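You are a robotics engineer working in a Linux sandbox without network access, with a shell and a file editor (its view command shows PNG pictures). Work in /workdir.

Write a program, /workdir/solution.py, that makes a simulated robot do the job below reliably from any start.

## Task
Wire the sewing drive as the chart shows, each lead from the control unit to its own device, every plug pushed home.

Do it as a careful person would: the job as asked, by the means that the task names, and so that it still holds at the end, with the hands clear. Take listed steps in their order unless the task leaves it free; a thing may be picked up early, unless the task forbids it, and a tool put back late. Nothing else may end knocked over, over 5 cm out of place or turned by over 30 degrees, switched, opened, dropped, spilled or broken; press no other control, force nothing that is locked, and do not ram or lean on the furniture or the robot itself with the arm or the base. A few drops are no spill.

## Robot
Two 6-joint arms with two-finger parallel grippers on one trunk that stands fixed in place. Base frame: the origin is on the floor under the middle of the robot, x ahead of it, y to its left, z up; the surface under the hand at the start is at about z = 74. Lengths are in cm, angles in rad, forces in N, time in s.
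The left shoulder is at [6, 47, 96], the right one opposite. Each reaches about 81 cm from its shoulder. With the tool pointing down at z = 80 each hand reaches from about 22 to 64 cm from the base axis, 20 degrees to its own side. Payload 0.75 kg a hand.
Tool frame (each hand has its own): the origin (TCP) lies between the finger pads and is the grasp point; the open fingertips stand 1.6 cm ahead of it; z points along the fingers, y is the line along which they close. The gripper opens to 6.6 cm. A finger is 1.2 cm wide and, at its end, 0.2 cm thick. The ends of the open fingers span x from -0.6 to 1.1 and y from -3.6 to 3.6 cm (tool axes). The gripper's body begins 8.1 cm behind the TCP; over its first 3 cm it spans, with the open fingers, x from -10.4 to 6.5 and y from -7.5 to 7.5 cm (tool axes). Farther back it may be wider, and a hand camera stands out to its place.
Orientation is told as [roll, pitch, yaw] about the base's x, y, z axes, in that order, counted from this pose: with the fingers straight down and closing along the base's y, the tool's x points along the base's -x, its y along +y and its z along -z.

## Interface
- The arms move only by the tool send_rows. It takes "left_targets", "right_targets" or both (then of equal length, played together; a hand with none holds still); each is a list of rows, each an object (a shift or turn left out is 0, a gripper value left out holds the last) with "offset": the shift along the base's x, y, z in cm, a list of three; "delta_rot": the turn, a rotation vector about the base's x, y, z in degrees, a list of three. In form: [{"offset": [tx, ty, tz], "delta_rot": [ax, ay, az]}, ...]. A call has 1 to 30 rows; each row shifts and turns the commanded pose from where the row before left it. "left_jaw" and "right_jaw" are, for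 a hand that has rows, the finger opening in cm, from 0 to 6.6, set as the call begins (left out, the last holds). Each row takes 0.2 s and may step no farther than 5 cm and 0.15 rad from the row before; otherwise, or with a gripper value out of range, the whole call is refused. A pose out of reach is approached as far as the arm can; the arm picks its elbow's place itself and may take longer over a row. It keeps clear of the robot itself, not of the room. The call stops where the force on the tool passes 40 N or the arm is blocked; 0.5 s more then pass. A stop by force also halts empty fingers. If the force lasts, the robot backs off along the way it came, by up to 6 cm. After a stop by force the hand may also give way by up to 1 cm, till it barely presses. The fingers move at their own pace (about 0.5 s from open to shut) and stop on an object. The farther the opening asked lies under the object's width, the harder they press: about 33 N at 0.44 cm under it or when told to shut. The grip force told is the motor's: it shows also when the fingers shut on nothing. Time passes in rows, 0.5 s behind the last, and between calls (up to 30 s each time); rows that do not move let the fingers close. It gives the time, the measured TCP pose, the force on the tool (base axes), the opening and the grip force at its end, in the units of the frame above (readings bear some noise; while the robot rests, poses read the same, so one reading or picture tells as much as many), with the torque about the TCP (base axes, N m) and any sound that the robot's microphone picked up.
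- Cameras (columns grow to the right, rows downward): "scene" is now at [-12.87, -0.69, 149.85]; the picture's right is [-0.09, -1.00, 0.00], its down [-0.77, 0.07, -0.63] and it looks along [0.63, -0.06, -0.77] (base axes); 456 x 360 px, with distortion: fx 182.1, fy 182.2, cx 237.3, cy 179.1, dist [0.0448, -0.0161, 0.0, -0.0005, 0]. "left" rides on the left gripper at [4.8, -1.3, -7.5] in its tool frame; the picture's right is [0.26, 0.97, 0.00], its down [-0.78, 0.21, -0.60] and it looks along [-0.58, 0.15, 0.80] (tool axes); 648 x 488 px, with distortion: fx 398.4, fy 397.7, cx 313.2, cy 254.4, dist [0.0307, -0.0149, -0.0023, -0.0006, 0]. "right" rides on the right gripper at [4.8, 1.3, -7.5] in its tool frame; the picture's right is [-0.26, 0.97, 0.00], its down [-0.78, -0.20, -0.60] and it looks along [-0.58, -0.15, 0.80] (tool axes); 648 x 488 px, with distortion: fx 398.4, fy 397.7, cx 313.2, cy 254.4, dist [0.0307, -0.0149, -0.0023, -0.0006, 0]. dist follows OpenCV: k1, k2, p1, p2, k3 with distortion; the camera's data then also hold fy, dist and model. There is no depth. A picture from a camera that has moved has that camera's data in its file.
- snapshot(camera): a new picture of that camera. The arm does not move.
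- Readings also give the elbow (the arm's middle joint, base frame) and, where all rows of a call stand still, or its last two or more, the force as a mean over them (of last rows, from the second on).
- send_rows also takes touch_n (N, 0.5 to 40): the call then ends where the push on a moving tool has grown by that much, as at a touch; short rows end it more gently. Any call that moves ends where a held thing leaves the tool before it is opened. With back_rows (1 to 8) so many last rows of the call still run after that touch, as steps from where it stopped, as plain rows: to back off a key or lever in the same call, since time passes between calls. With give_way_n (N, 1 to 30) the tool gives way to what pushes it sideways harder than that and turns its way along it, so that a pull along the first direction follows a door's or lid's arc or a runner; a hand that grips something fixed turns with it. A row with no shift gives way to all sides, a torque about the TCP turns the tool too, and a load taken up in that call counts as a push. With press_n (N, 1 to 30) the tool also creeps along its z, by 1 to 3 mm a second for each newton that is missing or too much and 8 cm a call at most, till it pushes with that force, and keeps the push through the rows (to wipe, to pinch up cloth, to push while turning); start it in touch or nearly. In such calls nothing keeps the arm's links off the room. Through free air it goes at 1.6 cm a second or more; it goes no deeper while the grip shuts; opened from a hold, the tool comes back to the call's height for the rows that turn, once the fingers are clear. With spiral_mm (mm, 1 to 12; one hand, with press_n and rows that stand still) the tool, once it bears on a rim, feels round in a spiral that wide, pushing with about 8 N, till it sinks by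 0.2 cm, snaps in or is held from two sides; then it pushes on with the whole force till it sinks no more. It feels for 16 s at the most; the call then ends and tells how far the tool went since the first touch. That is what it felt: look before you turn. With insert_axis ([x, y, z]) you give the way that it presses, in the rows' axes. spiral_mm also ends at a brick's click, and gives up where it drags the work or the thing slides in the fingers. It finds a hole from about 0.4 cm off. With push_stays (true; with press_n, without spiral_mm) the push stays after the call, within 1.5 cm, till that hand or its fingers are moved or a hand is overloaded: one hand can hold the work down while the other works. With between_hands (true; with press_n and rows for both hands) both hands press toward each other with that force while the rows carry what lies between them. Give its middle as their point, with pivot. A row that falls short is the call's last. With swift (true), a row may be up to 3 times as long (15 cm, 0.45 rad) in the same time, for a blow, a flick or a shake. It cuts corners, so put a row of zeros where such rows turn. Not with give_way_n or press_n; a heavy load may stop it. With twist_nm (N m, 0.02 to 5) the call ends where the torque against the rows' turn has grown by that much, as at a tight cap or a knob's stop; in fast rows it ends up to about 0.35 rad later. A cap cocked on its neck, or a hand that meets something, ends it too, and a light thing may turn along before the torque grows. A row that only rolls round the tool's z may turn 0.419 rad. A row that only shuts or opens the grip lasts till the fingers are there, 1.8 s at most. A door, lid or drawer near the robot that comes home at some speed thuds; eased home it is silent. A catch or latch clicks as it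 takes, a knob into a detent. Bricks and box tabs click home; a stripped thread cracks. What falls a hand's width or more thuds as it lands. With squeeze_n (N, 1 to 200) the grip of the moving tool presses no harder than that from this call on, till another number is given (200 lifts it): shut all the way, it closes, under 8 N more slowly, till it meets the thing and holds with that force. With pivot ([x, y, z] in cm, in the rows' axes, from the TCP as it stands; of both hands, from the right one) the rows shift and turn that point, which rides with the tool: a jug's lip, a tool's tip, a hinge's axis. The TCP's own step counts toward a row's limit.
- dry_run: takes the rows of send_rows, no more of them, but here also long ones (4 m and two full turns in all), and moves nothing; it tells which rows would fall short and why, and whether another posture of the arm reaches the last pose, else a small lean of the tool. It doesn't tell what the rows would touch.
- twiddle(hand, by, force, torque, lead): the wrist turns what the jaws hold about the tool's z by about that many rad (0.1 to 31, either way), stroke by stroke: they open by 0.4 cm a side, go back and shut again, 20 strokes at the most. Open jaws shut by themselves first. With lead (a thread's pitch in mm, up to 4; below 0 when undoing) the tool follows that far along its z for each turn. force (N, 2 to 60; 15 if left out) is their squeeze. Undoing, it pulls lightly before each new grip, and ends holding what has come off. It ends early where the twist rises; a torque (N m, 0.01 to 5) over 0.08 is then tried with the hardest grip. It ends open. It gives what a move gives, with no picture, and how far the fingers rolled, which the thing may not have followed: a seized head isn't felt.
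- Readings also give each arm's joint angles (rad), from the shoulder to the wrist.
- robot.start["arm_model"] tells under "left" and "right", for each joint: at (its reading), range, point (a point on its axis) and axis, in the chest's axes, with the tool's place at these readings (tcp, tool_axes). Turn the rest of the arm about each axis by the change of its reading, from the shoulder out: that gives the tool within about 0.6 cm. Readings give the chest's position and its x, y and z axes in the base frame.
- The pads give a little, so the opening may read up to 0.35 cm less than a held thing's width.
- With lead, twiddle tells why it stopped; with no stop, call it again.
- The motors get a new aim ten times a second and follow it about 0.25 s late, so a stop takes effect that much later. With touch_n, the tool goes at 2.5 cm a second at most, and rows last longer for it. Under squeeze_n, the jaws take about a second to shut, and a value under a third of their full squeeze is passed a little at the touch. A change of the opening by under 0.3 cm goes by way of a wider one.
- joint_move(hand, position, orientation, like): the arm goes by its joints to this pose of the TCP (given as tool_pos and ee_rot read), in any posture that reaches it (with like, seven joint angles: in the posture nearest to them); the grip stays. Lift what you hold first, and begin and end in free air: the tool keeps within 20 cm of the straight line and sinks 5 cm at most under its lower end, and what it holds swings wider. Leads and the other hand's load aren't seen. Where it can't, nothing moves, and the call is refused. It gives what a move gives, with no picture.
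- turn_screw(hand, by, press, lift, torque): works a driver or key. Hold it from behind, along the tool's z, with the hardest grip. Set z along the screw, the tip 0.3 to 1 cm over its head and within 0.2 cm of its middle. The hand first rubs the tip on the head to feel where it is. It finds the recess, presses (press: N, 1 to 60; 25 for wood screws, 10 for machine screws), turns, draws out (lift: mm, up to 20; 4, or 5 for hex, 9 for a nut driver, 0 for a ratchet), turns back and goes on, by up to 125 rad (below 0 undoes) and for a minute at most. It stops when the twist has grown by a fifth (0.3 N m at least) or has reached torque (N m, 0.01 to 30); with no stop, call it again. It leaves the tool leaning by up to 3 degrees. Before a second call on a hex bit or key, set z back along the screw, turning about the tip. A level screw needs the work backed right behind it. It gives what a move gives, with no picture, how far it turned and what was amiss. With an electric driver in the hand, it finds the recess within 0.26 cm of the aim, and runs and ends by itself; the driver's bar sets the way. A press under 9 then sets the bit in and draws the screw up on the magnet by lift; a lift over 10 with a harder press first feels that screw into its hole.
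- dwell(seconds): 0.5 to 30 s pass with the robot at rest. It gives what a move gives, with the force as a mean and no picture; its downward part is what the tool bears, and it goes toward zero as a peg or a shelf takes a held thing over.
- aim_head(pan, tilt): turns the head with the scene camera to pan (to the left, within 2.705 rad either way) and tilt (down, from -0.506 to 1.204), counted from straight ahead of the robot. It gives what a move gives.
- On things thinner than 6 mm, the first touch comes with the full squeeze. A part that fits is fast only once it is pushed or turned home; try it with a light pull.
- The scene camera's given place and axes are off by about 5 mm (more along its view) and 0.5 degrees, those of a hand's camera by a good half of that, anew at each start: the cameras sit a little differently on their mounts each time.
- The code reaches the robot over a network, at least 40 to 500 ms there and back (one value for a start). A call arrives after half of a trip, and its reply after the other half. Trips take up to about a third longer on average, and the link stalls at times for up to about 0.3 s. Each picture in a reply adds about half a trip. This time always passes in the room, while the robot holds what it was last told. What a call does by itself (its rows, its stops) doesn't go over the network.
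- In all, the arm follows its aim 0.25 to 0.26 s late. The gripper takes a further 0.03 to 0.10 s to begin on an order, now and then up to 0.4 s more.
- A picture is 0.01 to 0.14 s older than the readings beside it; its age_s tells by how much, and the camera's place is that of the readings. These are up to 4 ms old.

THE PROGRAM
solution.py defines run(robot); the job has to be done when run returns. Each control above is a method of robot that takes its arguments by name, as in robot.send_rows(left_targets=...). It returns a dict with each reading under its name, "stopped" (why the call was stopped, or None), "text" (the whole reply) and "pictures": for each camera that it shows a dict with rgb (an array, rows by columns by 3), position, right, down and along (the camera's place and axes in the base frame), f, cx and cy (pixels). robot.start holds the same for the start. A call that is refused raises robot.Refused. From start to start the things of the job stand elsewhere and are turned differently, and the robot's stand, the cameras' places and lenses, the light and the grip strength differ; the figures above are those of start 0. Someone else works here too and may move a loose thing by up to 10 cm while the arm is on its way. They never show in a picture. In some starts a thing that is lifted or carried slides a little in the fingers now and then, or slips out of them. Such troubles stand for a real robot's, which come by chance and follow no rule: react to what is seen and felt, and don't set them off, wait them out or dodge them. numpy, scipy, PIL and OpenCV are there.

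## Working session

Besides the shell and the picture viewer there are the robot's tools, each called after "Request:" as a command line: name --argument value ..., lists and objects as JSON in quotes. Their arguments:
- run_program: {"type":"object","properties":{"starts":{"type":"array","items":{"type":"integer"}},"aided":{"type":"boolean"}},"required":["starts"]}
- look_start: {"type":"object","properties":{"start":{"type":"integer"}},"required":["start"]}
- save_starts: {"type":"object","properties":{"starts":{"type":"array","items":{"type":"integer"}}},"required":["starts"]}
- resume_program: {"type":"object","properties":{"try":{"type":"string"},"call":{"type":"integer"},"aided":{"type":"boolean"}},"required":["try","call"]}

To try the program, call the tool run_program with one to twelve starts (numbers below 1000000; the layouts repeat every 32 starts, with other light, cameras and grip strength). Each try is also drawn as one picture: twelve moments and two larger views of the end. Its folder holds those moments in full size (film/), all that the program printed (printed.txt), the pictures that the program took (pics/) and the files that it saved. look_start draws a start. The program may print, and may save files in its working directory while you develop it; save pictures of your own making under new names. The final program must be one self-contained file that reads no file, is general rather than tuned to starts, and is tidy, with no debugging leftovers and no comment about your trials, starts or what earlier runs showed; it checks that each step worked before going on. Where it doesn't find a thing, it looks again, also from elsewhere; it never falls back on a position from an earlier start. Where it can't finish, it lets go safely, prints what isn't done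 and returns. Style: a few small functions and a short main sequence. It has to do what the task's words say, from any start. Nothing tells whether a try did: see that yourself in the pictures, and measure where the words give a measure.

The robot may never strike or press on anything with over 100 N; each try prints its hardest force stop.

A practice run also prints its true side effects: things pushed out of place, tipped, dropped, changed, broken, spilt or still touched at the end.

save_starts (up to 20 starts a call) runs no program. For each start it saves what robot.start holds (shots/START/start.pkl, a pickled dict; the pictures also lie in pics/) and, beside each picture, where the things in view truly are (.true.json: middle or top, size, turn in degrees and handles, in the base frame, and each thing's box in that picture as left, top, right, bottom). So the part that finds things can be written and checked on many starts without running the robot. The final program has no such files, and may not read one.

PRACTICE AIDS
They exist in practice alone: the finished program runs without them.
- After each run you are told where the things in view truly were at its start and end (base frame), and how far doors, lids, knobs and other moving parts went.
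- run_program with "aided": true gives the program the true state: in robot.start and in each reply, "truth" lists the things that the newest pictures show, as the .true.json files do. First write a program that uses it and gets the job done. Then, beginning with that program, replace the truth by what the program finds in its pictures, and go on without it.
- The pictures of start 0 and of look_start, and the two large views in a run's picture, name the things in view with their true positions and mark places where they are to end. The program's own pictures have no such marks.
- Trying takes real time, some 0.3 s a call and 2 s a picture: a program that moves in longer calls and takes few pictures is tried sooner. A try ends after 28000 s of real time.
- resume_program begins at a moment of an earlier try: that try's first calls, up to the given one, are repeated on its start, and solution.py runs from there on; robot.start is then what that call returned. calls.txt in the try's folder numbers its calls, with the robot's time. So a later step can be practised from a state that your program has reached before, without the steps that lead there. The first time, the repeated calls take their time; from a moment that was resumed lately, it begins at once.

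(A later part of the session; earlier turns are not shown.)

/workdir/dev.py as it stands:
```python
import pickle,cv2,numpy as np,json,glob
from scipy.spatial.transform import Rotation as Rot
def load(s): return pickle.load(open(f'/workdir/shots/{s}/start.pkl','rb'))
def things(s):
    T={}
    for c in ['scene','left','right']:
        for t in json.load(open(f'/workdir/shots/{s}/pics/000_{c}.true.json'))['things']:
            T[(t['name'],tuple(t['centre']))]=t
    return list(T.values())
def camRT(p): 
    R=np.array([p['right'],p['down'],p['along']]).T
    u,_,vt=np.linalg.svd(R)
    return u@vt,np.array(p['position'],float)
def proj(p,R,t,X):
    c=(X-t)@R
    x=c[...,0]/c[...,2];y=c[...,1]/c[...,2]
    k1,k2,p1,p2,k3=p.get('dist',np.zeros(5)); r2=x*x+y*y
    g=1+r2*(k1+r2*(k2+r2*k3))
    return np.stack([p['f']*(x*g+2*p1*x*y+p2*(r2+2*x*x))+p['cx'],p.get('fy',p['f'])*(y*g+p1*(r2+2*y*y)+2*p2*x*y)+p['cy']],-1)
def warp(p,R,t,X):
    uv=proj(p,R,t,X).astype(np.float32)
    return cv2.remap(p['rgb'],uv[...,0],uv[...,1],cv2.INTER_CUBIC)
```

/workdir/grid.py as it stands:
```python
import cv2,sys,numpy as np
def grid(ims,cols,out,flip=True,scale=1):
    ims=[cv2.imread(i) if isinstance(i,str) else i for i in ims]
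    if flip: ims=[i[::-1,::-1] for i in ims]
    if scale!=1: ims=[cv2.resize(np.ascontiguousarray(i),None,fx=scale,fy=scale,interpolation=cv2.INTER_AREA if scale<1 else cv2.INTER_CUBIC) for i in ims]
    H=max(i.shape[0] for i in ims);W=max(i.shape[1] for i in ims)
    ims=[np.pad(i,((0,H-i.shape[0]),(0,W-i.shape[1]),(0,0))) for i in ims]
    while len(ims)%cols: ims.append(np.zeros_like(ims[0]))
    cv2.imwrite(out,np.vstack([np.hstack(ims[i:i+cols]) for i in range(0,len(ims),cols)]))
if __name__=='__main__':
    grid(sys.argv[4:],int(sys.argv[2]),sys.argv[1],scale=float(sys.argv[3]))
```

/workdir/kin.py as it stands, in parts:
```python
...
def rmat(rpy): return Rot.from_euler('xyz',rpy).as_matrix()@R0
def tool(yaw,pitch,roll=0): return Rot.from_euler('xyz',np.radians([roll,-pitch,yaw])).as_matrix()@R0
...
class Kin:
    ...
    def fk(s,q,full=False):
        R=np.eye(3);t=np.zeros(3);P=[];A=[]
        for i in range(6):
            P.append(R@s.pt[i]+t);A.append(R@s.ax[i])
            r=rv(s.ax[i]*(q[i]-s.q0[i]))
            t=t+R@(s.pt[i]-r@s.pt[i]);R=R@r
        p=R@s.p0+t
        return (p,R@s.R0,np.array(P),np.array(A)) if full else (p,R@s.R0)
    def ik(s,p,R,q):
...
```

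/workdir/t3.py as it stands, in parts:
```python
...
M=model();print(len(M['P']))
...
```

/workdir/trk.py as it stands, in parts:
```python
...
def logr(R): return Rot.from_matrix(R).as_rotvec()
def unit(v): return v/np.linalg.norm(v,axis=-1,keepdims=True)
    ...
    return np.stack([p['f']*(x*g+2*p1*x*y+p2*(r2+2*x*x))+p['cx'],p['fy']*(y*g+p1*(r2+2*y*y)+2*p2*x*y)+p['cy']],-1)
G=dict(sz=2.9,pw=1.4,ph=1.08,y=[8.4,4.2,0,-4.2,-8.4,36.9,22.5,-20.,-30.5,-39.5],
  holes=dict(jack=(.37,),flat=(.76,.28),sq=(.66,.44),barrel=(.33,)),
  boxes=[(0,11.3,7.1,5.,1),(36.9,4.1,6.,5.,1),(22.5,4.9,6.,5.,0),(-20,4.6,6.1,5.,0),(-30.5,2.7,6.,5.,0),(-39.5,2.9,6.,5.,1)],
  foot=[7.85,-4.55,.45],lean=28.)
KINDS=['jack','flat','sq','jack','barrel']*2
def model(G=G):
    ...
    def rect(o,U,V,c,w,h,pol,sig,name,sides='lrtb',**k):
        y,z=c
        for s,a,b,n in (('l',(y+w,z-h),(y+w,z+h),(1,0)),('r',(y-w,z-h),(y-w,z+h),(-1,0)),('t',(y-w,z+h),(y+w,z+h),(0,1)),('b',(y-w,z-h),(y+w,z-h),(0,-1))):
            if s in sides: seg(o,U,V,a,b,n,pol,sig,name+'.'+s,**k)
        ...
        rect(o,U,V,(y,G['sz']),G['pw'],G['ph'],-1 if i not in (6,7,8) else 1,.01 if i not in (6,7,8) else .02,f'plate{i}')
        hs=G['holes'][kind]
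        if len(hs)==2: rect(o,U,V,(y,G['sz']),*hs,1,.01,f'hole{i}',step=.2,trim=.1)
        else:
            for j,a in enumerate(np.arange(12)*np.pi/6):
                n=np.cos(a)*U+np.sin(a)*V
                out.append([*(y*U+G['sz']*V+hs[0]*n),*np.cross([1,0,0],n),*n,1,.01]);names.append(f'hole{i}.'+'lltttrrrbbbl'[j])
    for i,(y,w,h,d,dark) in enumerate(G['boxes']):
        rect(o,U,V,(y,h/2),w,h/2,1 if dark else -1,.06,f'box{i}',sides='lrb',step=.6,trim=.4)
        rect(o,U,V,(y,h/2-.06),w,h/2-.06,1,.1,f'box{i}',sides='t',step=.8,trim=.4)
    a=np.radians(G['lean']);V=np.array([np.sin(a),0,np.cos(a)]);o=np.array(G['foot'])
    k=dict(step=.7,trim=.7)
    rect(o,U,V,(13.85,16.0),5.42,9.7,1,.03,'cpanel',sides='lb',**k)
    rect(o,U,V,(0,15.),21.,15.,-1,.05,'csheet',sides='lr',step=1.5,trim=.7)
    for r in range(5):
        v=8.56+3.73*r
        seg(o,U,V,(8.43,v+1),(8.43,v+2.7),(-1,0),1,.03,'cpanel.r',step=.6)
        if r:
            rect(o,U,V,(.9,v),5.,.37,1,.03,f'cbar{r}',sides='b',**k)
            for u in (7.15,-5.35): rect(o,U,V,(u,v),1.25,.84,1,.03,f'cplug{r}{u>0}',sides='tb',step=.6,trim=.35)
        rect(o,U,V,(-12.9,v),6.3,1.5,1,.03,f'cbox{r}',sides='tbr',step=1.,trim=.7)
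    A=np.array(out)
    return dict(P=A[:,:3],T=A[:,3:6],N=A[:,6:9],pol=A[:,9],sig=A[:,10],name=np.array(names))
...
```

View /workdir/v/a.png

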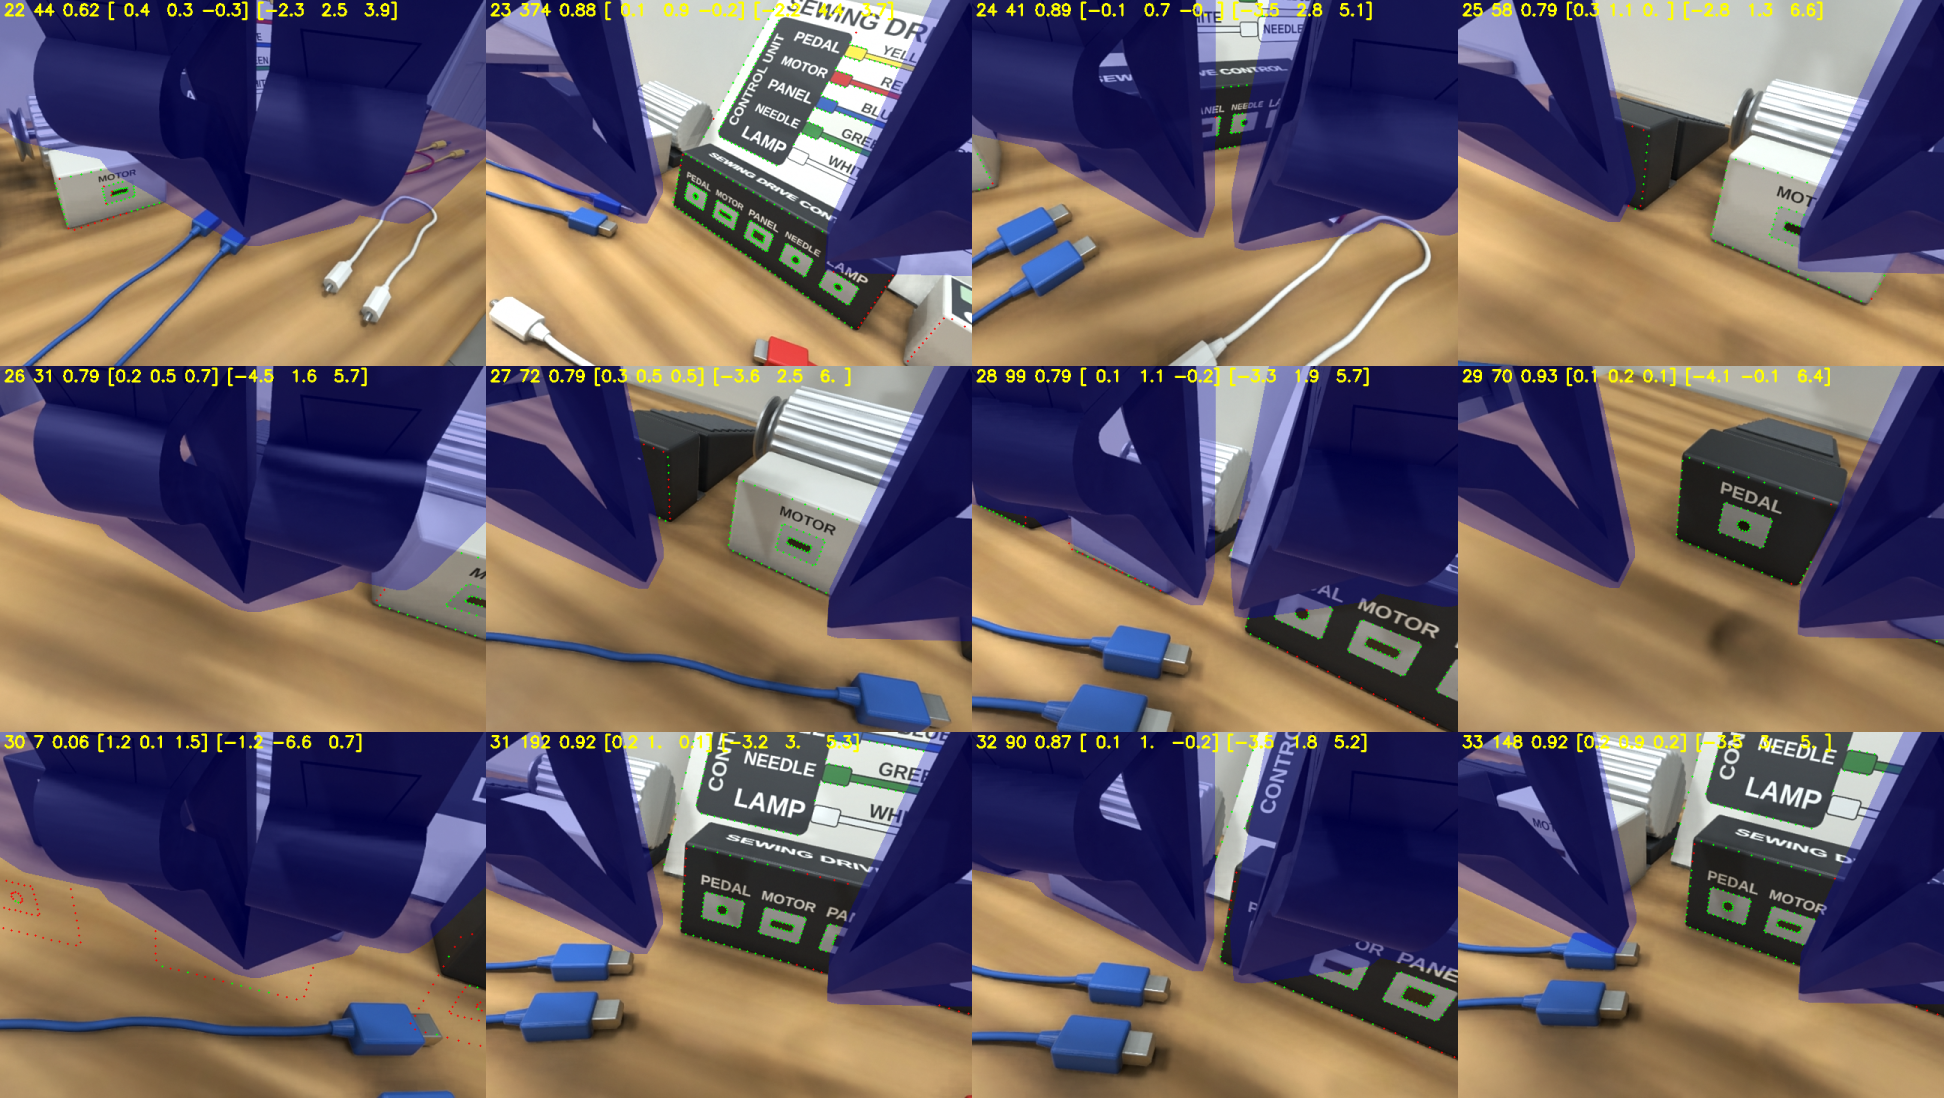

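```bash
cd /workdir; (python3 t3.py 0 1 >/dev/null & python3 t3.py 4 >/dev/null; wait); cat > t4.py <<'E'
from t3 import *
names=sorted(set(M['name']));ni={n:i for i,n in enumerate(names)};idx=np.array([ni[n] for n in M['name']])
# parameters: device y (5), device x (5), device z(5), chart x,y,z,lean, then one offset per edge
def dev_of(n):
    if n[0]=='c': return 5
    k=int(n.split('.')[0][-1]);return k-1 if n[0]=='b' else (k-5 if k>=5 else -1)
dv=np.array([dev_of(n) for n in M['name']]);NP=19+len(names)
def system(s):
    F=pickle.load(open(f'fit{s}.pkl','rb'));A=np.zeros((NP,NP));b=np.zeros(NP)
    for f in F:
        if not f or f['share']<.55 or f['score']<50: continue
        i=f['idx'];g=-f['J'][:,:3];B=np.zeros((len(i),NP));r=np.arange(len(i))
        for k in range(5):
            m=dv[i]==k;B[m,k]=g[m,1];B[m,5+k]=g[m,0];B[m,10+k]=g[m,2]
        m=dv[i]==5;B[m,15:18]=g[m];B[m,18]=(g[m]*np.cross([0,1,0],M['P'][i][m]-G['foot'])).sum(1)/57.3
        B[r,19+idx[i]]=(g*M['N'][i]).sum(1)
        W=f['w']/(1+(f['res']/1.5)**2)**2;Jm=f['J'];H=Jm.T@(Jm*W[:,None])+np.diag([1,1,1,300,300,300.]);C=Jm.T@(B*W[:,None])
        A+=B.T@(B*W[:,None])-C.T@np.linalg.solve(H,C);b+=B.T@(W*f['res'])-C.T@np.linalg.solve(H,Jm.T@(W*f['res']))
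    return A,b
S=[system(s) for s in sys.argv[1:]]
pr=np.diag(np.r_[np.full(19,1.),[1e6 if n.startswith(tuple(f'plate{k}' for k in range(5))) and 0 else 400 for n in names]])
np.set_printoptions(precision=2,suppress=True,linewidth=200)
for A,b in S+[(sum(a for a,b in S),sum(b for a,b in S))]:
    x=np.linalg.solve(A+pr,b);print('y',x[:5],'x',x[5:10],'z',x[10:15],'chart',x[15:19])
grp={}
for n,v in zip(names,x[19:]): grp.setdefault(n.split('.')[0],[]).append(n.split('.')[1]+'%+.2f'%v)
print(' | '.join(k+' '+' '.join(v) for k,v in grp.items()))
E
python3 t4.py 0 1 2 4
```

```text
1056
y [-0.01 -0.03  0.06  0.09  0.1 ] x [-0.03  0.03  0.03  0.03  0.02] z [ 0.05 -0.01 -0.03 -0.01 -0.02] chart [-0.13 -0.01 -0.13  1.33]
y [ 0.04 -0.05  0.05  0.08  0.12] x [-0.    0.01  0.01  0.03 -0.  ] z [ 0.   -0.   -0.01 -0.01 -0.01] chart [-0.14 -0.01 -0.14  1.31]
y [-0.04 -0.06  0.05  0.08  0.11] x [-0.05 -0.02 -0.01 -0.01 -0.04] z [0.03 0.03 0.01 0.02 0.03] chart [-0.14 -0.01 -0.08  0.99]
y [ 0.02 -0.05  0.05  0.08  0.09] x [0.   0.04 0.03 0.04 0.02] z [ 0.01 -0.02 -0.04 -0.05 -0.05] chart [-0.11 -0.02 -0.15  1.24]
y [ 0.02 -0.03  0.05  0.07  0.11] x [-0.03  0.01  0.01  0.02 -0.  ] z [ 0.03 -0.   -0.01 -0.02 -0.01] chart [-0.12 -0.02 -0.11  1.3 ]
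box0 b+0.08 l+0.03 r+0.04 t+0.04 | box1 b+0.07 l-0.05 r+0.06 t+0.05 | box2 b-0.01 l-0.01 r+0.00 t-0.00 | box3 b-0.02 l+0.04 r-0.01 t-0.04 | box4 b-0.01 l+0.01 r-0.06 t-0.01 | box5 b+0.07 l-0.03 r-0.05 t+0.03 | cbar1 b+0.02 | cbar2 b+0.00 | cbar3 b-0.01 | cbar4 b+0.06 | cbox0 b+0.09 r+0.04 t+0.03 | cbox1 b+0.07 r+0.04 t+0.05 | cbox2 b+0.06 r+0.06 t+0.07 | cbox3 b+0.06 r+0.05 t+0.07 | cbox4 b+0.07 r+0.06 t+0.08 | cpanel b-0.02 l+0.06 r-0.02 | cplug1False b+0.02 t-0.00 | cplug1True b+0.01 t+0.01 | cplug2False b+0.02 t+0.01 | cplug2True b+0.01 t+0.02 | cplug3False b+0.01 t+0.02 | cplug3True b+0.00 t+0.03 | cplug4False b+0.05 t+0.07 | cplug4True b+0.04 t+0.09 | csheet l+0.03 r-0.13 | hole0 b-0.01 l-0.01 r-0.00 t-0.01 | hole1 b+0.01 l-0.00 r+0.00 t-0.00 | hole2 b+0.01 l-0.01 r-0.01 t+0.00 | hole3 b-0.01 l-0.01 r-0.01 t-0.01 | hole4 b-0.02 l-0.01 r-0.02 t-0.02 | hole5 b-0.01 l+0.00 r-0.01 t-0.02 | hole6 b+0.02 l+0.01 r-0.01 t-0.01 | hole7 b+0.01 l-0.03 r+0.00 t+0.00 | hole8 b-0.01 l-0.01 r-0.01 t-0.02 | hole9 b-0.02 l-0.01 r-0.01 t-0.02 | plate0 b+0.01 l-0.02 r+0.03 t+0.04 | plate1 b+0.01 l-0.01 r+0.02 t+0.03 | plate2 b+0.01 l-0.00 r+0.02 t+0.03 | plate3 b+0.01 l+0.00 r+0.01 t+0.03 | plate4 b+0.01 l+0.01 r-0.00 t+0.03 | plate5 b+0.01 l-0.01 r+0.02 t+0.03 | plate6 b+0.00 l-0.00 r+0.01 t+0.02 | plate7 b-0.00 l-0.01 r+0.01 t+0.03 | plate8 b+0.00 l+0.00 r-0.00 t+0.02 | plate9 b+0.01 l+0.01 r-0.00 t+0.03
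```

```bash
cd /workdir; python3 - <<'E'
s=open('trk.py').read()
s=s.replace("sz=2.9,pw=1.4,ph=1.08,y=[8.4,4.2,0,-4.2,-8.4,36.9,22.5,-20.,-30.5,-39.5]","sz=3.,pw=1.405,ph=1.1,y=[8.4,4.2,0,-4.2,-8.4,37.,22.5,-20.,-30.5,-39.5]")
s=s.replace("jack=(.37,),flat=(.76,.28),sq=(.66,.44),barrel=(.33,)","jack=(.36,),flat=(.76,.28),sq=(.65,.445),barrel=(.315,)")
s=s.replace("[(0,11.3,7.1,5.,1),(36.9,4.1,6.,5.,1),(22.5,4.9,6.,5.,0),(-20,4.6,6.1,5.,0),(-30.5,2.7,6.,5.,0),(-39.5,2.9,6.,5.,1)]","[(0,11.35,7.2,5.,1),(37,4.1,6.15,5.,1),(22.5,4.9,6.1,5.,0),(-20,4.6,6.15,5.,0),(-30.5,2.68,6.1,5.,0),(-39.5,2.85,6.1,5.,1)]")
s=s.replace("foot=[7.85,-4.55,.45],lean=28.","foot=[7.6,-4.55,.5],lean=30.")
s=s.replace("rect(o,U,V,(y,h/2),w,h/2,1 if dark else -1,.06,f'box{i}',sides='lrb',step=.6,trim=.4)","z0=.03 if dark else .11\n        rect(o,U,V,(y,h/2+z0/2),w,h/2-z0/2,1 if dark else -1,.06,f'box{i}',sides='lrb',step=.6,trim=.4)")
s=s.replace("6.3,1.5,1,.03","6.35,1.57,1,.03").replace("(13.85,16.0),5.42","(13.88,16.0),5.45").replace("(0,15.),21.,15.","(.05,15.),21.,15.")
open('trk.py','w').write(s)
E
(python3 t3.py 0 1 >/dev/null & python3 t3.py 2 4 >/dev/null; wait); python3 t4.py 0 1 2 4
```

```text
1065
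y [-0.05 -0.02  0.05  0.08  0.12] x [-0.03  0.02  0.02  0.   -0.01] z [ 0.05 -0.   -0.02 -0.    0.  ] chart [ 0.08 -0.01 -0.1  -0.09]
y [ 0.02 -0.03  0.05  0.06  0.11] x [-0.    0.    0.01  0.02 -0.  ] z [ 0.   -0.01 -0.02 -0.02 -0.01] chart [ 0.06 -0.01 -0.12 -0.11]
y [-0.09 -0.04  0.04  0.06  0.1 ] x [-0.06 -0.02 -0.   -0.01 -0.05] z [ 0.04  0.02 -0.    0.02  0.03] chart [ 0.08 -0.02 -0.1  -0.31]
y [-0.03 -0.03  0.04  0.07  0.09] x [0.   0.03 0.02 0.02 0.01] z [ 0.   -0.02 -0.03 -0.04 -0.04] chart [ 0.1  -0.02 -0.14 -0.12]
y [-0.04 -0.02  0.04  0.06  0.1 ] x [-0.03  0.01  0.01  0.01 -0.01] z [ 0.03 -0.   -0.02 -0.01 -0.01] chart [ 0.09 -0.02 -0.11 -0.13]
box0 b+0.04 l+0.01 r+0.01 t+0.04 | box1 b+0.03 l-0.05 r+0.05 t+0.02 | box2 b+0.01 l-0.01 r+0.01 t+0.01 | box3 b+0.00 l+0.04 r-0.01 t-0.03 | box4 b+0.01 l+0.02 r-0.04 t-0.00 | box5 b+0.03 l-0.03 r-0.09 t+0.03 | cbar1 b+0.03 | cbar2 b+0.00 | cbar3 b-0.01 | cbar4 b+0.05 | cbox0 b+0.02 r+0.02 t-0.03 | cbox1 b+0.01 r+0.02 t-0.02 | cbox2 b+0.01 r+0.03 t+0.01 | cbox3 b-0.00 r+0.03 t+0.01 | cbox4 b+0.01 r+0.03 t+0.04 | cpanel b-0.02 l+0.03 r-0.03 | cplug1False b+0.02 t-0.01 | cplug1True b+0.01 t+0.01 | cplug2False b+0.02 t+0.01 | cplug2True b+0.01 t+0.02 | cplug3False b+0.01 t+0.03 | cplug3True b-0.00 t+0.04 | cplug4False b+0.05 t+0.07 | cplug4True b+0.04 t+0.08 | csheet l+0.01 r-0.08 | hole0 b+0.00 l-0.00 r+0.01 t-0.00 | hole1 b+0.01 l-0.00 r+0.00 t-0.00 | hole2 b+0.01 l+0.00 r+0.00 t+0.00 | hole3 b+0.00 l+0.00 r+0.00 t-0.00 | hole4 b-0.00 l+0.01 r-0.00 t-0.00 | hole5 b+0.00 l+0.01 r-0.00 t-0.01 | hole6 b+0.02 l+0.01 r-0.01 t-0.01 | hole7 b+0.00 l-0.02 r+0.01 t+0.00 | hole8 b-0.00 l+0.00 r+0.00 t-0.00 | hole9 b-0.00 l+0.00 r+0.01 t-0.00 | plate0 b-0.00 l-0.02 r+0.02 t+0.02 | plate1 b-0.00 l-0.02 r+0.02 t+0.02 | plate2 b-0.00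 l-0.01 r+0.01 t+0.02 | plate3 b-0.00 l-0.00 r+0.01 t+0.02 | plate4 b-0.00 l+0.00 r-0.00 t+0.02 | plate5 b-0.00 l-0.02 r+0.02 t+0.02 | plate6 b-0.01 l-0.00 r+0.00 t+0.01 | plate7 b-0.02 l-0.01 r+0.01 t+0.02 | plate8 b-0.01 l-0.00 r-0.01 t+0.01 | plate9 b-0.00 l+0.01 r+0.00 t+0.01
```

```bash
cd /workdir; sed -i 's/foot=\[7.6,-4.55,.5\]/foot=[7.7,-4.57,.4]/; s/pw=1.405,ph=1.1,/pw=1.405,ph=1.11,/; s/(0,11.35,7.2,5.,1),(37,4.1,6.15,5.,1)/(0,11.35,7.23,5.,1),(37,4.1,6.17,5.,1)/; s/(-39.5,2.85,6.1,5.,1)/(-39.5,2.8,6.13,5.,1)/; s/z0=.03 if dark/z0=.0 if dark/; s/v=8.56+3.73\*r/v=8.56+3.735*r/' trk.py; (python3 t3.py 0 1 >/dev/null & python3 t3.py 2 4 >/dev/null; wait)
cat > t5.py <<'E'
from t3 import *
from kin import Kin,J
np.set_printoptions(precision=2,suppress=True,linewidth=200)
def data(s):
    D=pickle.load(open(f'runs/004_start{s}/log.pkl','rb'));F=pickle.load(open(f'fit{s}.pkl','rb'));c=D['chart'];o=np.array([c[0]-16.9,c[1]+4.5,74]);out=[]
    K={h:Kin(D['start'],h) for h in('left','right')};prev={}
    for e,f in zip(D['log'],F):
        h=e['h'];q=np.array(e['read'][h+'_joint angles'])[J];dq=q-prev.get(h,q);prev[h]=q
        if not f or f['share']<.6 or f['score']<40: continue
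        R,t=camRT(e['pic']);p,Rt,P,A=K[h].fk(q,True)
        ms=[(.8,(P[1]+P[2])/2),(.35,P[2]*.6+P[3]*.4),(.35,(P[3]+P[4])/2),(.15,P[5]),(.7,p-11*Rt[:,2]-2*Rt[:,0])];first=[0,0,1,2,3,4]
        tau=np.array([sum(m*np.cross(x-P[j],[0,0,-9.81])@A[j]/100 for m,x in ms[first[j]:]) for j in range(6)])
        qc=K[h].ik(*e['cmd'],q)
        out.append(dict(h=h,q=q,dq=dq,lag=(qc-q) if qc is not None else 0*q,tau=tau,e=np.r_[f['t']+o-t,logr(f['R']@R.T)],H=f['H'],tw=np.vstack([np.cross(A,t-P).T,A.T]),R=R,t=t,Rt=Rt,P=P,A=A,o=o,score=f['score'],fkerr=np.r_[e['read'][h+'_tool_pos']-p,57.3*logr(rmat(e['read'][h+'_ee_rot'])@Rt.T)]))
    return out
def rigid(t,c): 
    B=np.eye(6);B[:3,3:]=np.cross(np.eye(3),t-c).T;return B
def fit(d,terms,show=True):
    rows=[]
    for x in d:
        cols=[];sg=[];nm=[]
        for name,fn,sig in terms:
            B=fn(x)
            if name=='rig': cols.append(B);sg+=list(sig);nm.append((name,B.shape[1]));continue
            for h in('left','right'): cols.append(B*(x['h']==h));sg+=list(sig);nm.append((name+h[0],B.shape[1]))
        rows.append(np.hstack(cols))
    noise=np.diag(np.r_[[.02]*3,[.001]*3]**2);Ws=[np.linalg.inv(np.linalg.inv(x['H']+1e-3*np.eye(6))+noise) for x in d];w=np.ones(len(d))
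    for _ in range(6):
        A=sum(k*B.T@W@B for B,W,k in zip(rows,Ws,w))+np.diag(1/np.array(sg)**2);b=sum(k*B.T@W@x['e'] for B,W,x,k in zip(rows,Ws,d,w));th=np.linalg.solve(A,b)
        r=np.array([x['e']-B@th for B,x in zip(rows,d)]);chi=np.array([a@W@a for a,W in zip(r,Ws)]);w=1/(1+chi/(3*np.median(chi)))
    good=np.array([x['score']>150 for x in d])
    tip=np.array([a[:3]+np.cross(a[3:],x['R'][:,2]*13) for a,x in zip(r,d)])
    print('chi',np.median(chi).round(1),'rms pos',tip[good].std(0),'rot',57.3*r[good,3:].std(0),good.sum())
    if show:
        k=0
        for n,m in nm: print('   ',n,th[k:k+m]*np.where(np.array(sg[k:k+m])<.15,57.3,1));k+=m
    return r,good
d3=[.05]*6
T=dict(rig=('rig',lambda x:-rigid(x['t'],x['o'])[:,[0,1,2,5]],[.3,.3,.16,.01]),
 off=('off',lambda x:x['tw'],d3),
 mount=('mount',lambda x:np.kron(np.eye(2),x['R']),[.3,.3,.5,.006,.006,.006]),
 sag=('sag',lambda x:(x['tw']*x['tau'])[:,1:],[.02]*5),
 play=('play',lambda x:x['tw']*np.sign(x['dq']),[.02]*6),
 gplay=('gplay',lambda x:(x['tw']*np.tanh(x['tau']/.05))[:,1:],[.02]*5),
 lag=('lag',lambda x:x['tw']*x['lag'],[1]*6),
 gain=('gain',lambda x:x['tw']*(x['q']-[.7,.4,1.4,0,1,.7]),[.02]*6),
 base=('base',lambda x:rigid(x['t'],x['P'][0])[:,:5],[.3,.3,.3,.01,.01]),
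 links=('links',lambda x:np.r_[np.array([unit(x['P'][2]-x['P'][1]),unit(x['P'][4]-x['P'][2])]).T,np.zeros((3,2))],[.2,.2]))
if __name__=='__main__':
  for s in sys.argv[1:]:
    d=data(s);print('== start',s,len(d),'fk err',np.std([x['fkerr'] for x in d],axis=0),np.mean([x['fkerr'] for x in d],axis=0))
    base=['rig','off','mount']
    for extra in [[],['sag'],['sag','play'],['sag','gplay'],['sag','lag'],['sag','gain'],['sag','base'],['sag','links']]:
        print(extra,end=' ');fit(d,[T[k] for k in base+extra],False)
    fit(d,[T[k] for k in base+['sag','play','gplay','base']])
E
python3 t5.py 0 1 2 4
```

```text
1066
== start 0 71 fk err [0.03 0.03 0.04 0.06 0.06 0.06] [-0.    0.    0.01 -0.01  0.01  0.01]
[] chi 2.6 rms pos [0.09 0.04 0.05] rot [0.12 0.23 0.16] 39
['sag'] chi 2.5 rms pos [0.09 0.04 0.05] rot [0.11 0.23 0.15] 39
['sag', 'play'] chi 2.4 rms pos [0.09 0.04 0.05] rot [0.11 0.23 0.15] 39
['sag', 'gplay'] chi 2.4 rms pos [0.09 0.04 0.05] rot [0.12 0.23 0.15] 39
['sag', 'lag'] chi 2.3 rms pos [0.09 0.04 0.05] rot [0.11 0.23 0.15] 39
['sag', 'gain'] chi 2.3 rms pos [0.09 0.04 0.05] rot [0.11 0.23 0.15] 39
['sag', 'base'] chi 1.6 rms pos [0.08 0.03 0.05] rot [0.12 0.21 0.15] 39
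['sag', 'links'] chi 2.4 rms pos [0.09 0.04 0.05] rot [0.12 0.23 0.15] 39
chi 1.6 rms pos [0.08 0.03 0.05] rot [0.11 0.21 0.15] 39
    rig [-0.16 -0.32  0.12 -0.54]
    offl [ 0.81 -0.21 -0.26 -0.24 -2.49 -1.54]
    offr [-1.08 -0.21  0.09  1.3   1.18  4.71]
    mountl [-0.03 -0.15 -0.1  -0.25 -0.07 -0.01]
    mountr [-0.22  0.2   0.31 -0.13 -0.03  0.11]
    sagl [ 0.    0.01 -0.09 -0.26 -0.01]
    sagr [-0.01  0.01  0.05 -0.08 -0.  ]
    playl [-0.    0.   -0.   -0.01 -0.    0.  ]
    playr [ 0.   -0.   -0.   -0.01 -0.01 -0.  ]
    gplayl [-0.03 -0.04  0.01  0.02 -0.01]
    gplayr [-0.03  0.01  0.    0.01  0.02]
    basel [-0.17  0.24 -0.34 -0.2   0.18]
    baser [ 0.34  0.08 -0.07 -0.    0.13]
== start 1 71 fk err [0.03 0.02 0.03 0.05 0.05 0.06] [-0. -0.  0. -0.  0.  0.]
[] chi 1.9 rms pos [0.04 0.03 0.05] rot [0.09 0.15 0.09] 35
['sag'] chi 1.6 rms pos [0.04 0.04 0.05] rot [0.09 0.15 0.09] 35
['sag', 'play'] chi 1.5 rms pos [0.04 0.04 0.04] rot [0.08 0.15 0.09] 35
['sag', 'gplay'] chi 1.6 rms pos [0.04 0.04 0.05] rot [0.09 0.15 0.09] 35
['sag', 'lag'] chi 1.5 rms pos [0.04 0.04 0.04] rot [0.08 0.15 0.09] 35
['sag', 'gain'] chi 1.4 rms pos [0.04 0.03 0.04] rot [0.09 0.15 0.09] 35
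['sag', 'base'] chi 1.2 rms pos [0.04 0.03 0.05] rot [0.08 0.15 0.09] 35
['sag', 'links'] chi 1.5 rms pos [0.04 0.03 0.04] rot [0.08 0.15 0.09] 35
chi 1.1 rms pos [0.04 0.03 0.05] rot [0.08 0.15 0.09] 35
    rig [-0.39  0.1   0.14  0.43]
    offl [-0.9  -0.15  0.06  1.79  1.57 -1.39]
    offr [ 1.25  0.06 -0.07 -2.63 -1.07 -0.16]
    mountl [ 0.01 -0.01 -0.19  0.05 -0.17 -0.11]
    mountr [ 0.36 -0.18  0.02 -0.14 -0.07 -0.11]
    sagl [ 0.   -0.01 -0.18 -0.13 -0.01]
    sagr [ 0.   -0.01 -0.08  0.03  0.  ]
    playl [-0.    0.    0.    0.    0.    0.01]
    playr [-0.01 -0.   -0.01 -0.02 -0.01  0.  ]
    gplayl [-0.02  0.01 -0.02 -0.   -0.05]
    gplayr [ 0.01 -0.01  0.05 -0.   -0.09]
    basel [ 0.34 -0.08 -0.31 -0.02 -0.05]
    baser [ 0.05 -0.01 -0.19 -0.08 -0.15]
== start 2 72 fk err [0.03 0.03 0.04 0.06 0.05 0.06] [ 0.   -0.    0.    0.   -0.01  0.  ]
[] chi 6.7 rms pos [0.09 0.06 0.1 ] rot [0.15 0.2  0.13] 35
['sag'] chi 5.7 rms pos [0.08 0.05 0.09] rot [0.14 0.19 0.13] 35
['sag', 'play'] chi 6.2 rms pos [0.08 0.05 0.09] rot [0.14 0.19 0.13] 35
['sag', 'gplay'] chi 5.4 rms pos [0.08 0.05 0.09] rot [0.14 0.19 0.13] 35
['sag', 'lag'] chi 5.3 rms pos [0.07 0.04 0.09] rot [0.13 0.19 0.12] 35
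['sag', 'gain'] chi 4.5 rms pos [0.07 0.05 0.09] rot [0.13 0.2  0.1 ] 35
['sag', 'base'] chi 1.6 rms pos [0.05 0.03 0.1 ] rot [0.09 0.24 0.09] 35
['sag', 'links'] chi 5.0 rms pos [0.06 0.06 0.08] rot [0.15 0.19 0.12] 35
chi 1.5 rms pos [0.05 0.03 0.1 ] rot [0.09 0.24 0.09] 35
    rig [-0.28 -0.07  0.13  0.35]
    offl [-2.26 -0.21 -0.46  6.22  1.33 -0.2 ]
    offr [ 1.56  0.32 -0.17 -3.93 -1.09  0.  ]
    mountl [ 0.03  0.21 -0.91 -0.03 -0.04 -0.05]
    mountr [-0.01 -0.05  0.3   0.13  0.06  0.04]
    sagl [ 0.01  0.05 -0.11 -0.08  0.  ]
    sagr [ 0.    0.   -0.05  0.04  0.  ]
    playl [-0.    0.    0.   -0.03 -0.   -0.01]
    playr [-0.01 -0.   -0.    0.01  0.01  0.01]
    gplayl [-0.03 -0.07 -0.05 -0.02  0.04]
    gplayr [ 0.05 -0.03  0.02 -0.    0.03]
    basel [ 0.2   0.15 -0.37 -0.61  0.21]
    baser [ 0.09 -0.07 -0.1  -0.23 -0.34]
== start 4 73 fk err [0.03 0.03 0.04 0.06 0.05 0.06] [-0.   -0.01  0.01  0.   -0.01 -0.  ]
[] chi 2.1 rms pos [0.03 0.03 0.04] rot [0.07 0.11 0.1 ] 39
['sag'] chi 2.1 rms pos [0.03 0.03 0.04] rot [0.07 0.1  0.1 ] 39
['sag', 'play'] chi 1.8 rms pos [0.03 0.03 0.03] rot [0.07 0.1  0.1 ] 39
['sag', 'gplay'] chi 1.9 rms pos [0.03 0.03 0.03] rot [0.07 0.1  0.1 ] 39
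['sag', 'lag'] chi 1.8 rms pos [0.03 0.03 0.03] rot [0.07 0.1  0.1 ] 39
['sag', 'gain'] chi 1.7 rms pos [0.03 0.03 0.04] rot [0.07 0.1  0.09] 39
['sag', 'base'] chi 1.3 rms pos [0.03 0.03 0.03] rot [0.06 0.11 0.1 ] 39
['sag', 'links'] chi 2.0 rms pos [0.03 0.03 0.03] rot [0.07 0.1  0.1 ] 39
chi 1.2 rms pos [0.03 0.03 0.03] rot [0.06 0.1  0.1 ] 39
    rig [-0.26 -0.29  0.09 -0.5 ]
    offl [ 0.22 -0.08  0.23  0.71 -2.23 -0.48]
    offr [-0.22  0.23 -0.02 -0.92  1.6   4.76]
    mountl [ 0.22  0.08 -0.26  0.11  0.04  0.01]
    mountr [-0.03 -0.07 -0.11 -0.17 -0.08  0.04]
    sagl [-0.    0.02 -0.09 -0.05 -0.01]
    sagr [-0.01  0.01 -0.06  0.08 -0.  ]
    playl [-0.  0. -0. -0.  0.  0.]
    playr [ 0.    0.    0.01 -0.    0.01 -0.  ]
    gplayl [-0.01  0.04 -0.01 -0.01  0.01]
    gplayr [ 0.04 -0.    0.04 -0.   -0.01]
    basel [-0.08  0.13 -0.17  0.13 -0.15]
    baser [ 0.34  0.16 -0.13 -0.01 -0.25]
```

```bash
cd /workdir; cat > t6.py <<'E'
from t5 import *
W=300;img=np.full((4*260,6*W,3),255,np.uint8)
for r,s in enumerate([0,1,2,4]):
    D=pickle.load(open(f'runs/004_start{s}/log.pkl','rb'));K={h:Kin(D['start'],h) for h in('left','right')};prev={}
    for e in D['log']:
        h=e['h'];q=np.array(e['read'][h+'_joint angles'])[J];dq=q-prev.get(h,q);prev[h]=q
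        p,Rt,P,A=K[h].fk(q,True);qc=K[h].ik(*e['cmd'],q)
        if qc is None: continue
        ms=[(.8,(P[1]+P[2])/2),(.35,P[2]*.6+P[3]*.4),(.35,(P[3]+P[4])/2),(.15,P[5]),(.7,p-11*Rt[:,2]-2*Rt[:,0])];first=[0,0,1,2,3,4]
        tau=np.array([sum(m*np.cross(x-P[j],[0,0,-9.81])@A[j]/100 for m,x in ms[first[j]:]) for j in range(6)])
        for j in range(6):
            x=tau[j]/[1,9,5,.6,.8,.1][j] if j in(1,2) else dq[j]/.6
            x=(x*2-1) if j in(1,2) else x
            c=(int(j*W+W/2+np.clip(x,-1,1)*140),int(r*260+130-(qc[j]-q[j])*3000))
            cv2.circle(img,c,3,(0,0,255) if dq[j]>0 else (255,0,0),-1 if h=='left' else 1)
    for k in(-.04,-.02,0,.02,.04): cv2.line(img,(0,int(r*260+130-k*3000)),(6*W,int(r*260+130-k*3000)),(0,0,0) if k==0 else (200,200,200))
for j in range(6): cv2.line(img,(j*W,0),(j*W,1040),(0,0,0))
cv2.imwrite('v/a.png',img)
E
python3 t6.py
```

```text
1066
```

View /workdir/v/a.png

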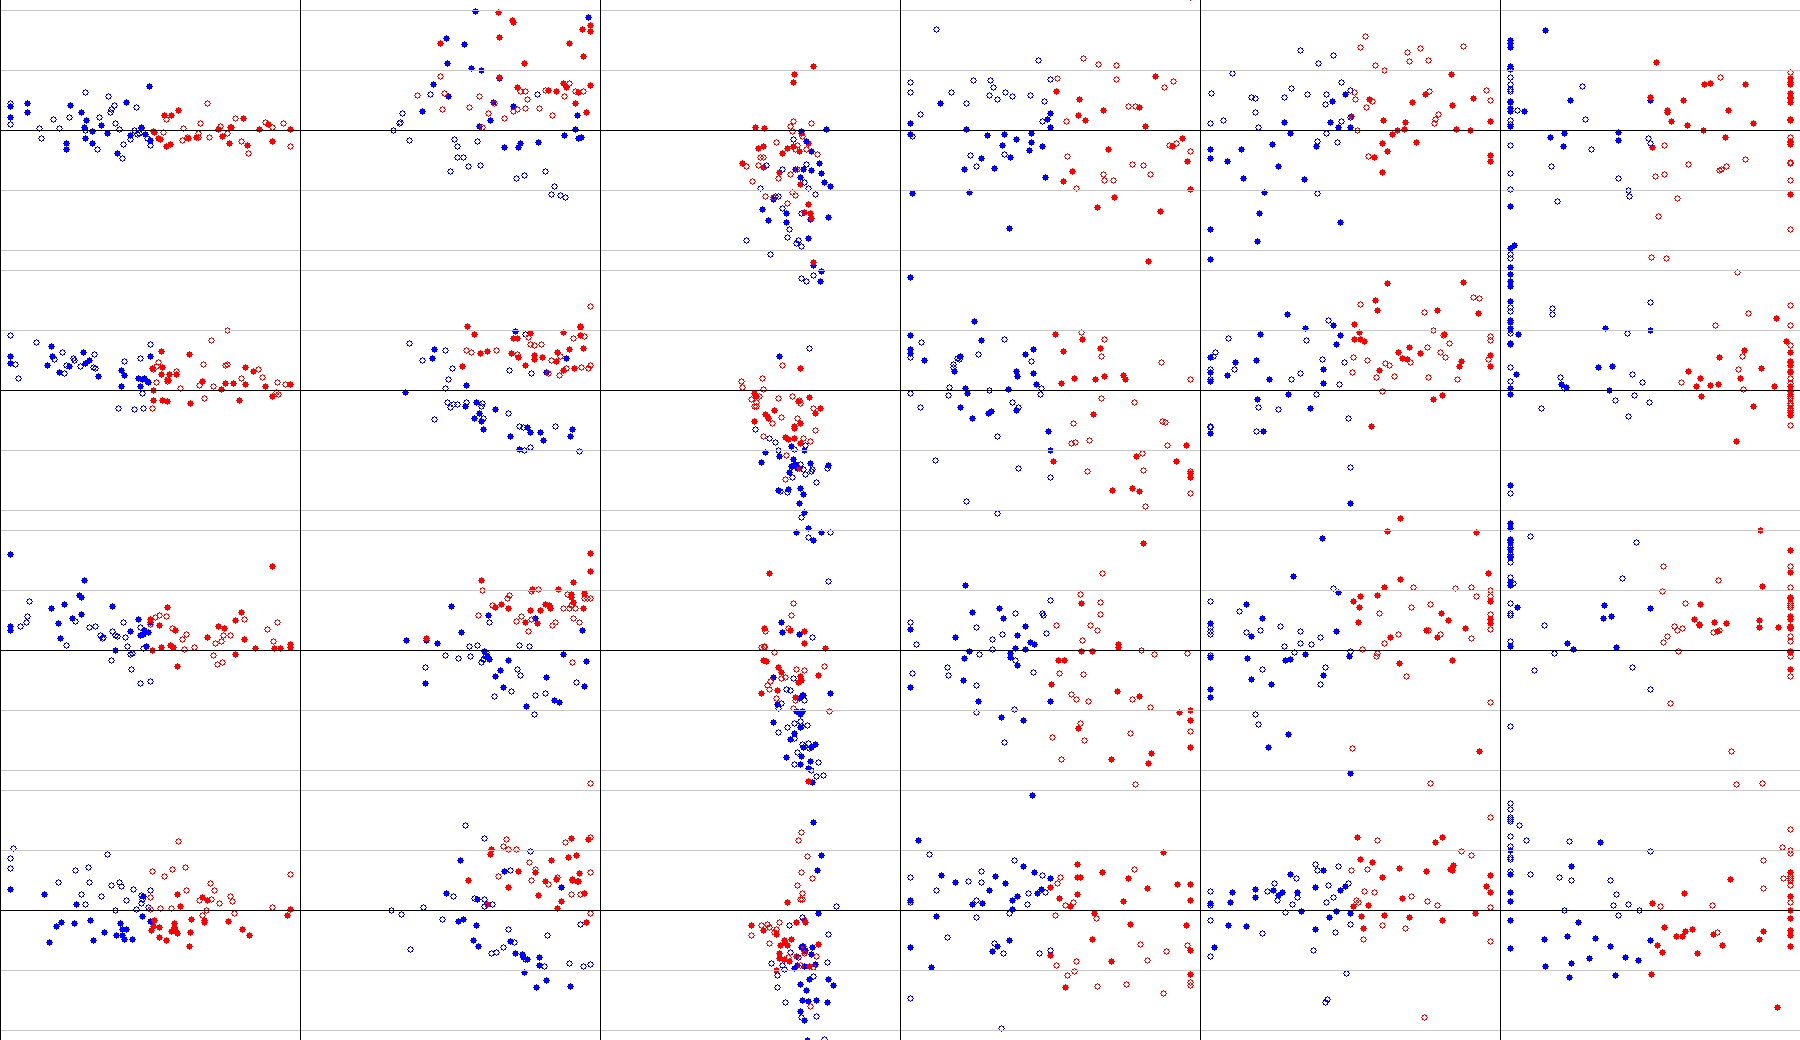

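```bash
cd /workdir; cat > solution.py <<'E'
import sys; sys.path.insert(0,'/workdir')
import numpy as np, pickle
from kin import *
def run(robot):
    s=robot.start;h='left';K=Kin(s,h)
    cmd=[np.array(s[h+'_tool_pos']),rmat(s[h+'_ee_rot'])]
    out=open('out.txt','w');np.set_printoptions(precision=2,suppress=True,linewidth=200)
    def rep(tag,r):
        q=np.array(r[h+'_joint angles'])[J];qc=K.ik(*cmd,q)
        print(f'{tag:14s}',r['t'],np.array(r[h+'_tool_pos']),'d',r[h+'_tool_pos']-cmd[0],np.degrees(Rot.from_matrix(rmat(r[h+'_ee_rot'])@cmd[1].T).as_rotvec()).round(1),'q',(1000*q).round().astype(int),'lag',(1000*(qc-q)).round().astype(int),r[h+'_wrist_force'],file=out)
    def move(p,R,tag='',still=0):
        p0,Ra=cmd; p=np.array(p,float)
        w=Rot.from_matrix(R@Ra.T).as_rotvec()
        n=int(max(1,np.ceil(np.linalg.norm(p-p0)/3),np.ceil(np.linalg.norm(w)/0.12)))
        rows=[{'offset':list((p-p0)/n),'delta_rot':list(np.degrees(w)/n)}]*n+[{}]*still
        r=robot.send_rows(**{h+'_targets':rows});cmd[:]=p,R;rep(tag,r)
    move([38,10,84],tool(0,30),'go')
    for d in (.5,1,3): rep('dwell',robot.dwell(seconds=d))
    move(*cmd,'zero');move(*cmd,'zero',5)
    for ax,steps in ((0,[.2]*5+[-.2]*4),(2,[.2]*6+[-.2]*7),(1,[.2]*4+[-.2]*5)):
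        for st in steps: move(cmd[0]+st*np.eye(3)[ax],cmd[1],f'{ax} {st}')
    for d in (2,5): rep('dwell',robot.dwell(seconds=d))
    for st in (1,1,1,1,-1,-1): move(cmd[0]+st*np.eye(3)[0],cmd[1],f'x {st}')
    out.close()
E
```

```text
(no output)
```

Request:
run_program --starts '[1]'

```text
start 1: the program ran to its end; ended at 59 s after 45 calls; force stops 0; side effects: none; picture: runs/005_start1/film.png
truly, at the start (base frame, cm): yellow lead middle [38.9, -20.2, 74.4]; yellow plug middle [41.8, -33.2, 74.7], turned -157.0 degrees; yellow plug middle [45.5, -33.0, 74.7], turned -156.0 degrees; red lead middle [32.6, -17.7, 74.3]; red plug middle [30.8, -5.4, 74.7], turned -17.0 degrees; red plug middle [36.5, -4.7, 74.7], turned 4.0 degrees; blue lead middle [37.3, 30.2, 74.4]; blue plug middle [34.6, 17.3, 74.7], turned 171.0 degrees; blue plug middle [37.5, 17.2, 74.7], turned 174.0 degrees; green lead middle [34.8, 33.6, 74.3]; green plug middle [37.2, 47.5, 74.7], turned -17.0 degrees; green plug middle [40.7, 46.0, 74.8], turned -16.0 degrees; white lead middle [28.8, -5.9, 74.3]; white plug middle [32.0, 4.8, 74.7], turned 2.0 degrees; white plug middle [35.8, 5.0, 74.7], turned 2.0 degrees; wiring chart middle [64.9, -1.5, 87.3], turned -90.0 degrees
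truly, at the end (base frame, cm): yellow lead middle [38.9, -20.2, 74.4]; yellow plug middle [41.8, -33.2, 74.7], turned -157.0 degrees; yellow plug middle [45.5, -33.0, 74.7], turned -156.0 degrees; red lead middle [32.6, -17.7, 74.3]; red plug middle [30.8, -5.4, 74.7], turned -17.0 degrees; red plug middle [36.5, -4.7, 74.7], turned 4.0 degrees; blue lead middle [37.3, 30.2, 74.4]; blue plug middle [34.6, 17.3, 74.7], turned 171.0 degrees; blue plug middle [37.5, 17.2, 74.7], turned 174.0 degrees; green lead middle [34.8, 33.6, 74.3]; green plug middle [37.2, 47.5, 74.7], turned -17.0 degrees; green plug middle [40.7, 46.0, 74.8], turned -16.0 degrees; white lead middle [28.8, -5.9, 74.3]; white plug middle [32.0, 4.8, 74.7], turned 2.0 degrees; white plug middle [35.8, 5.0, 74.7], turned 2.0 degrees; wiring chart middle [64.9, -1.5, 87.3], turned -90.0 degrees
```

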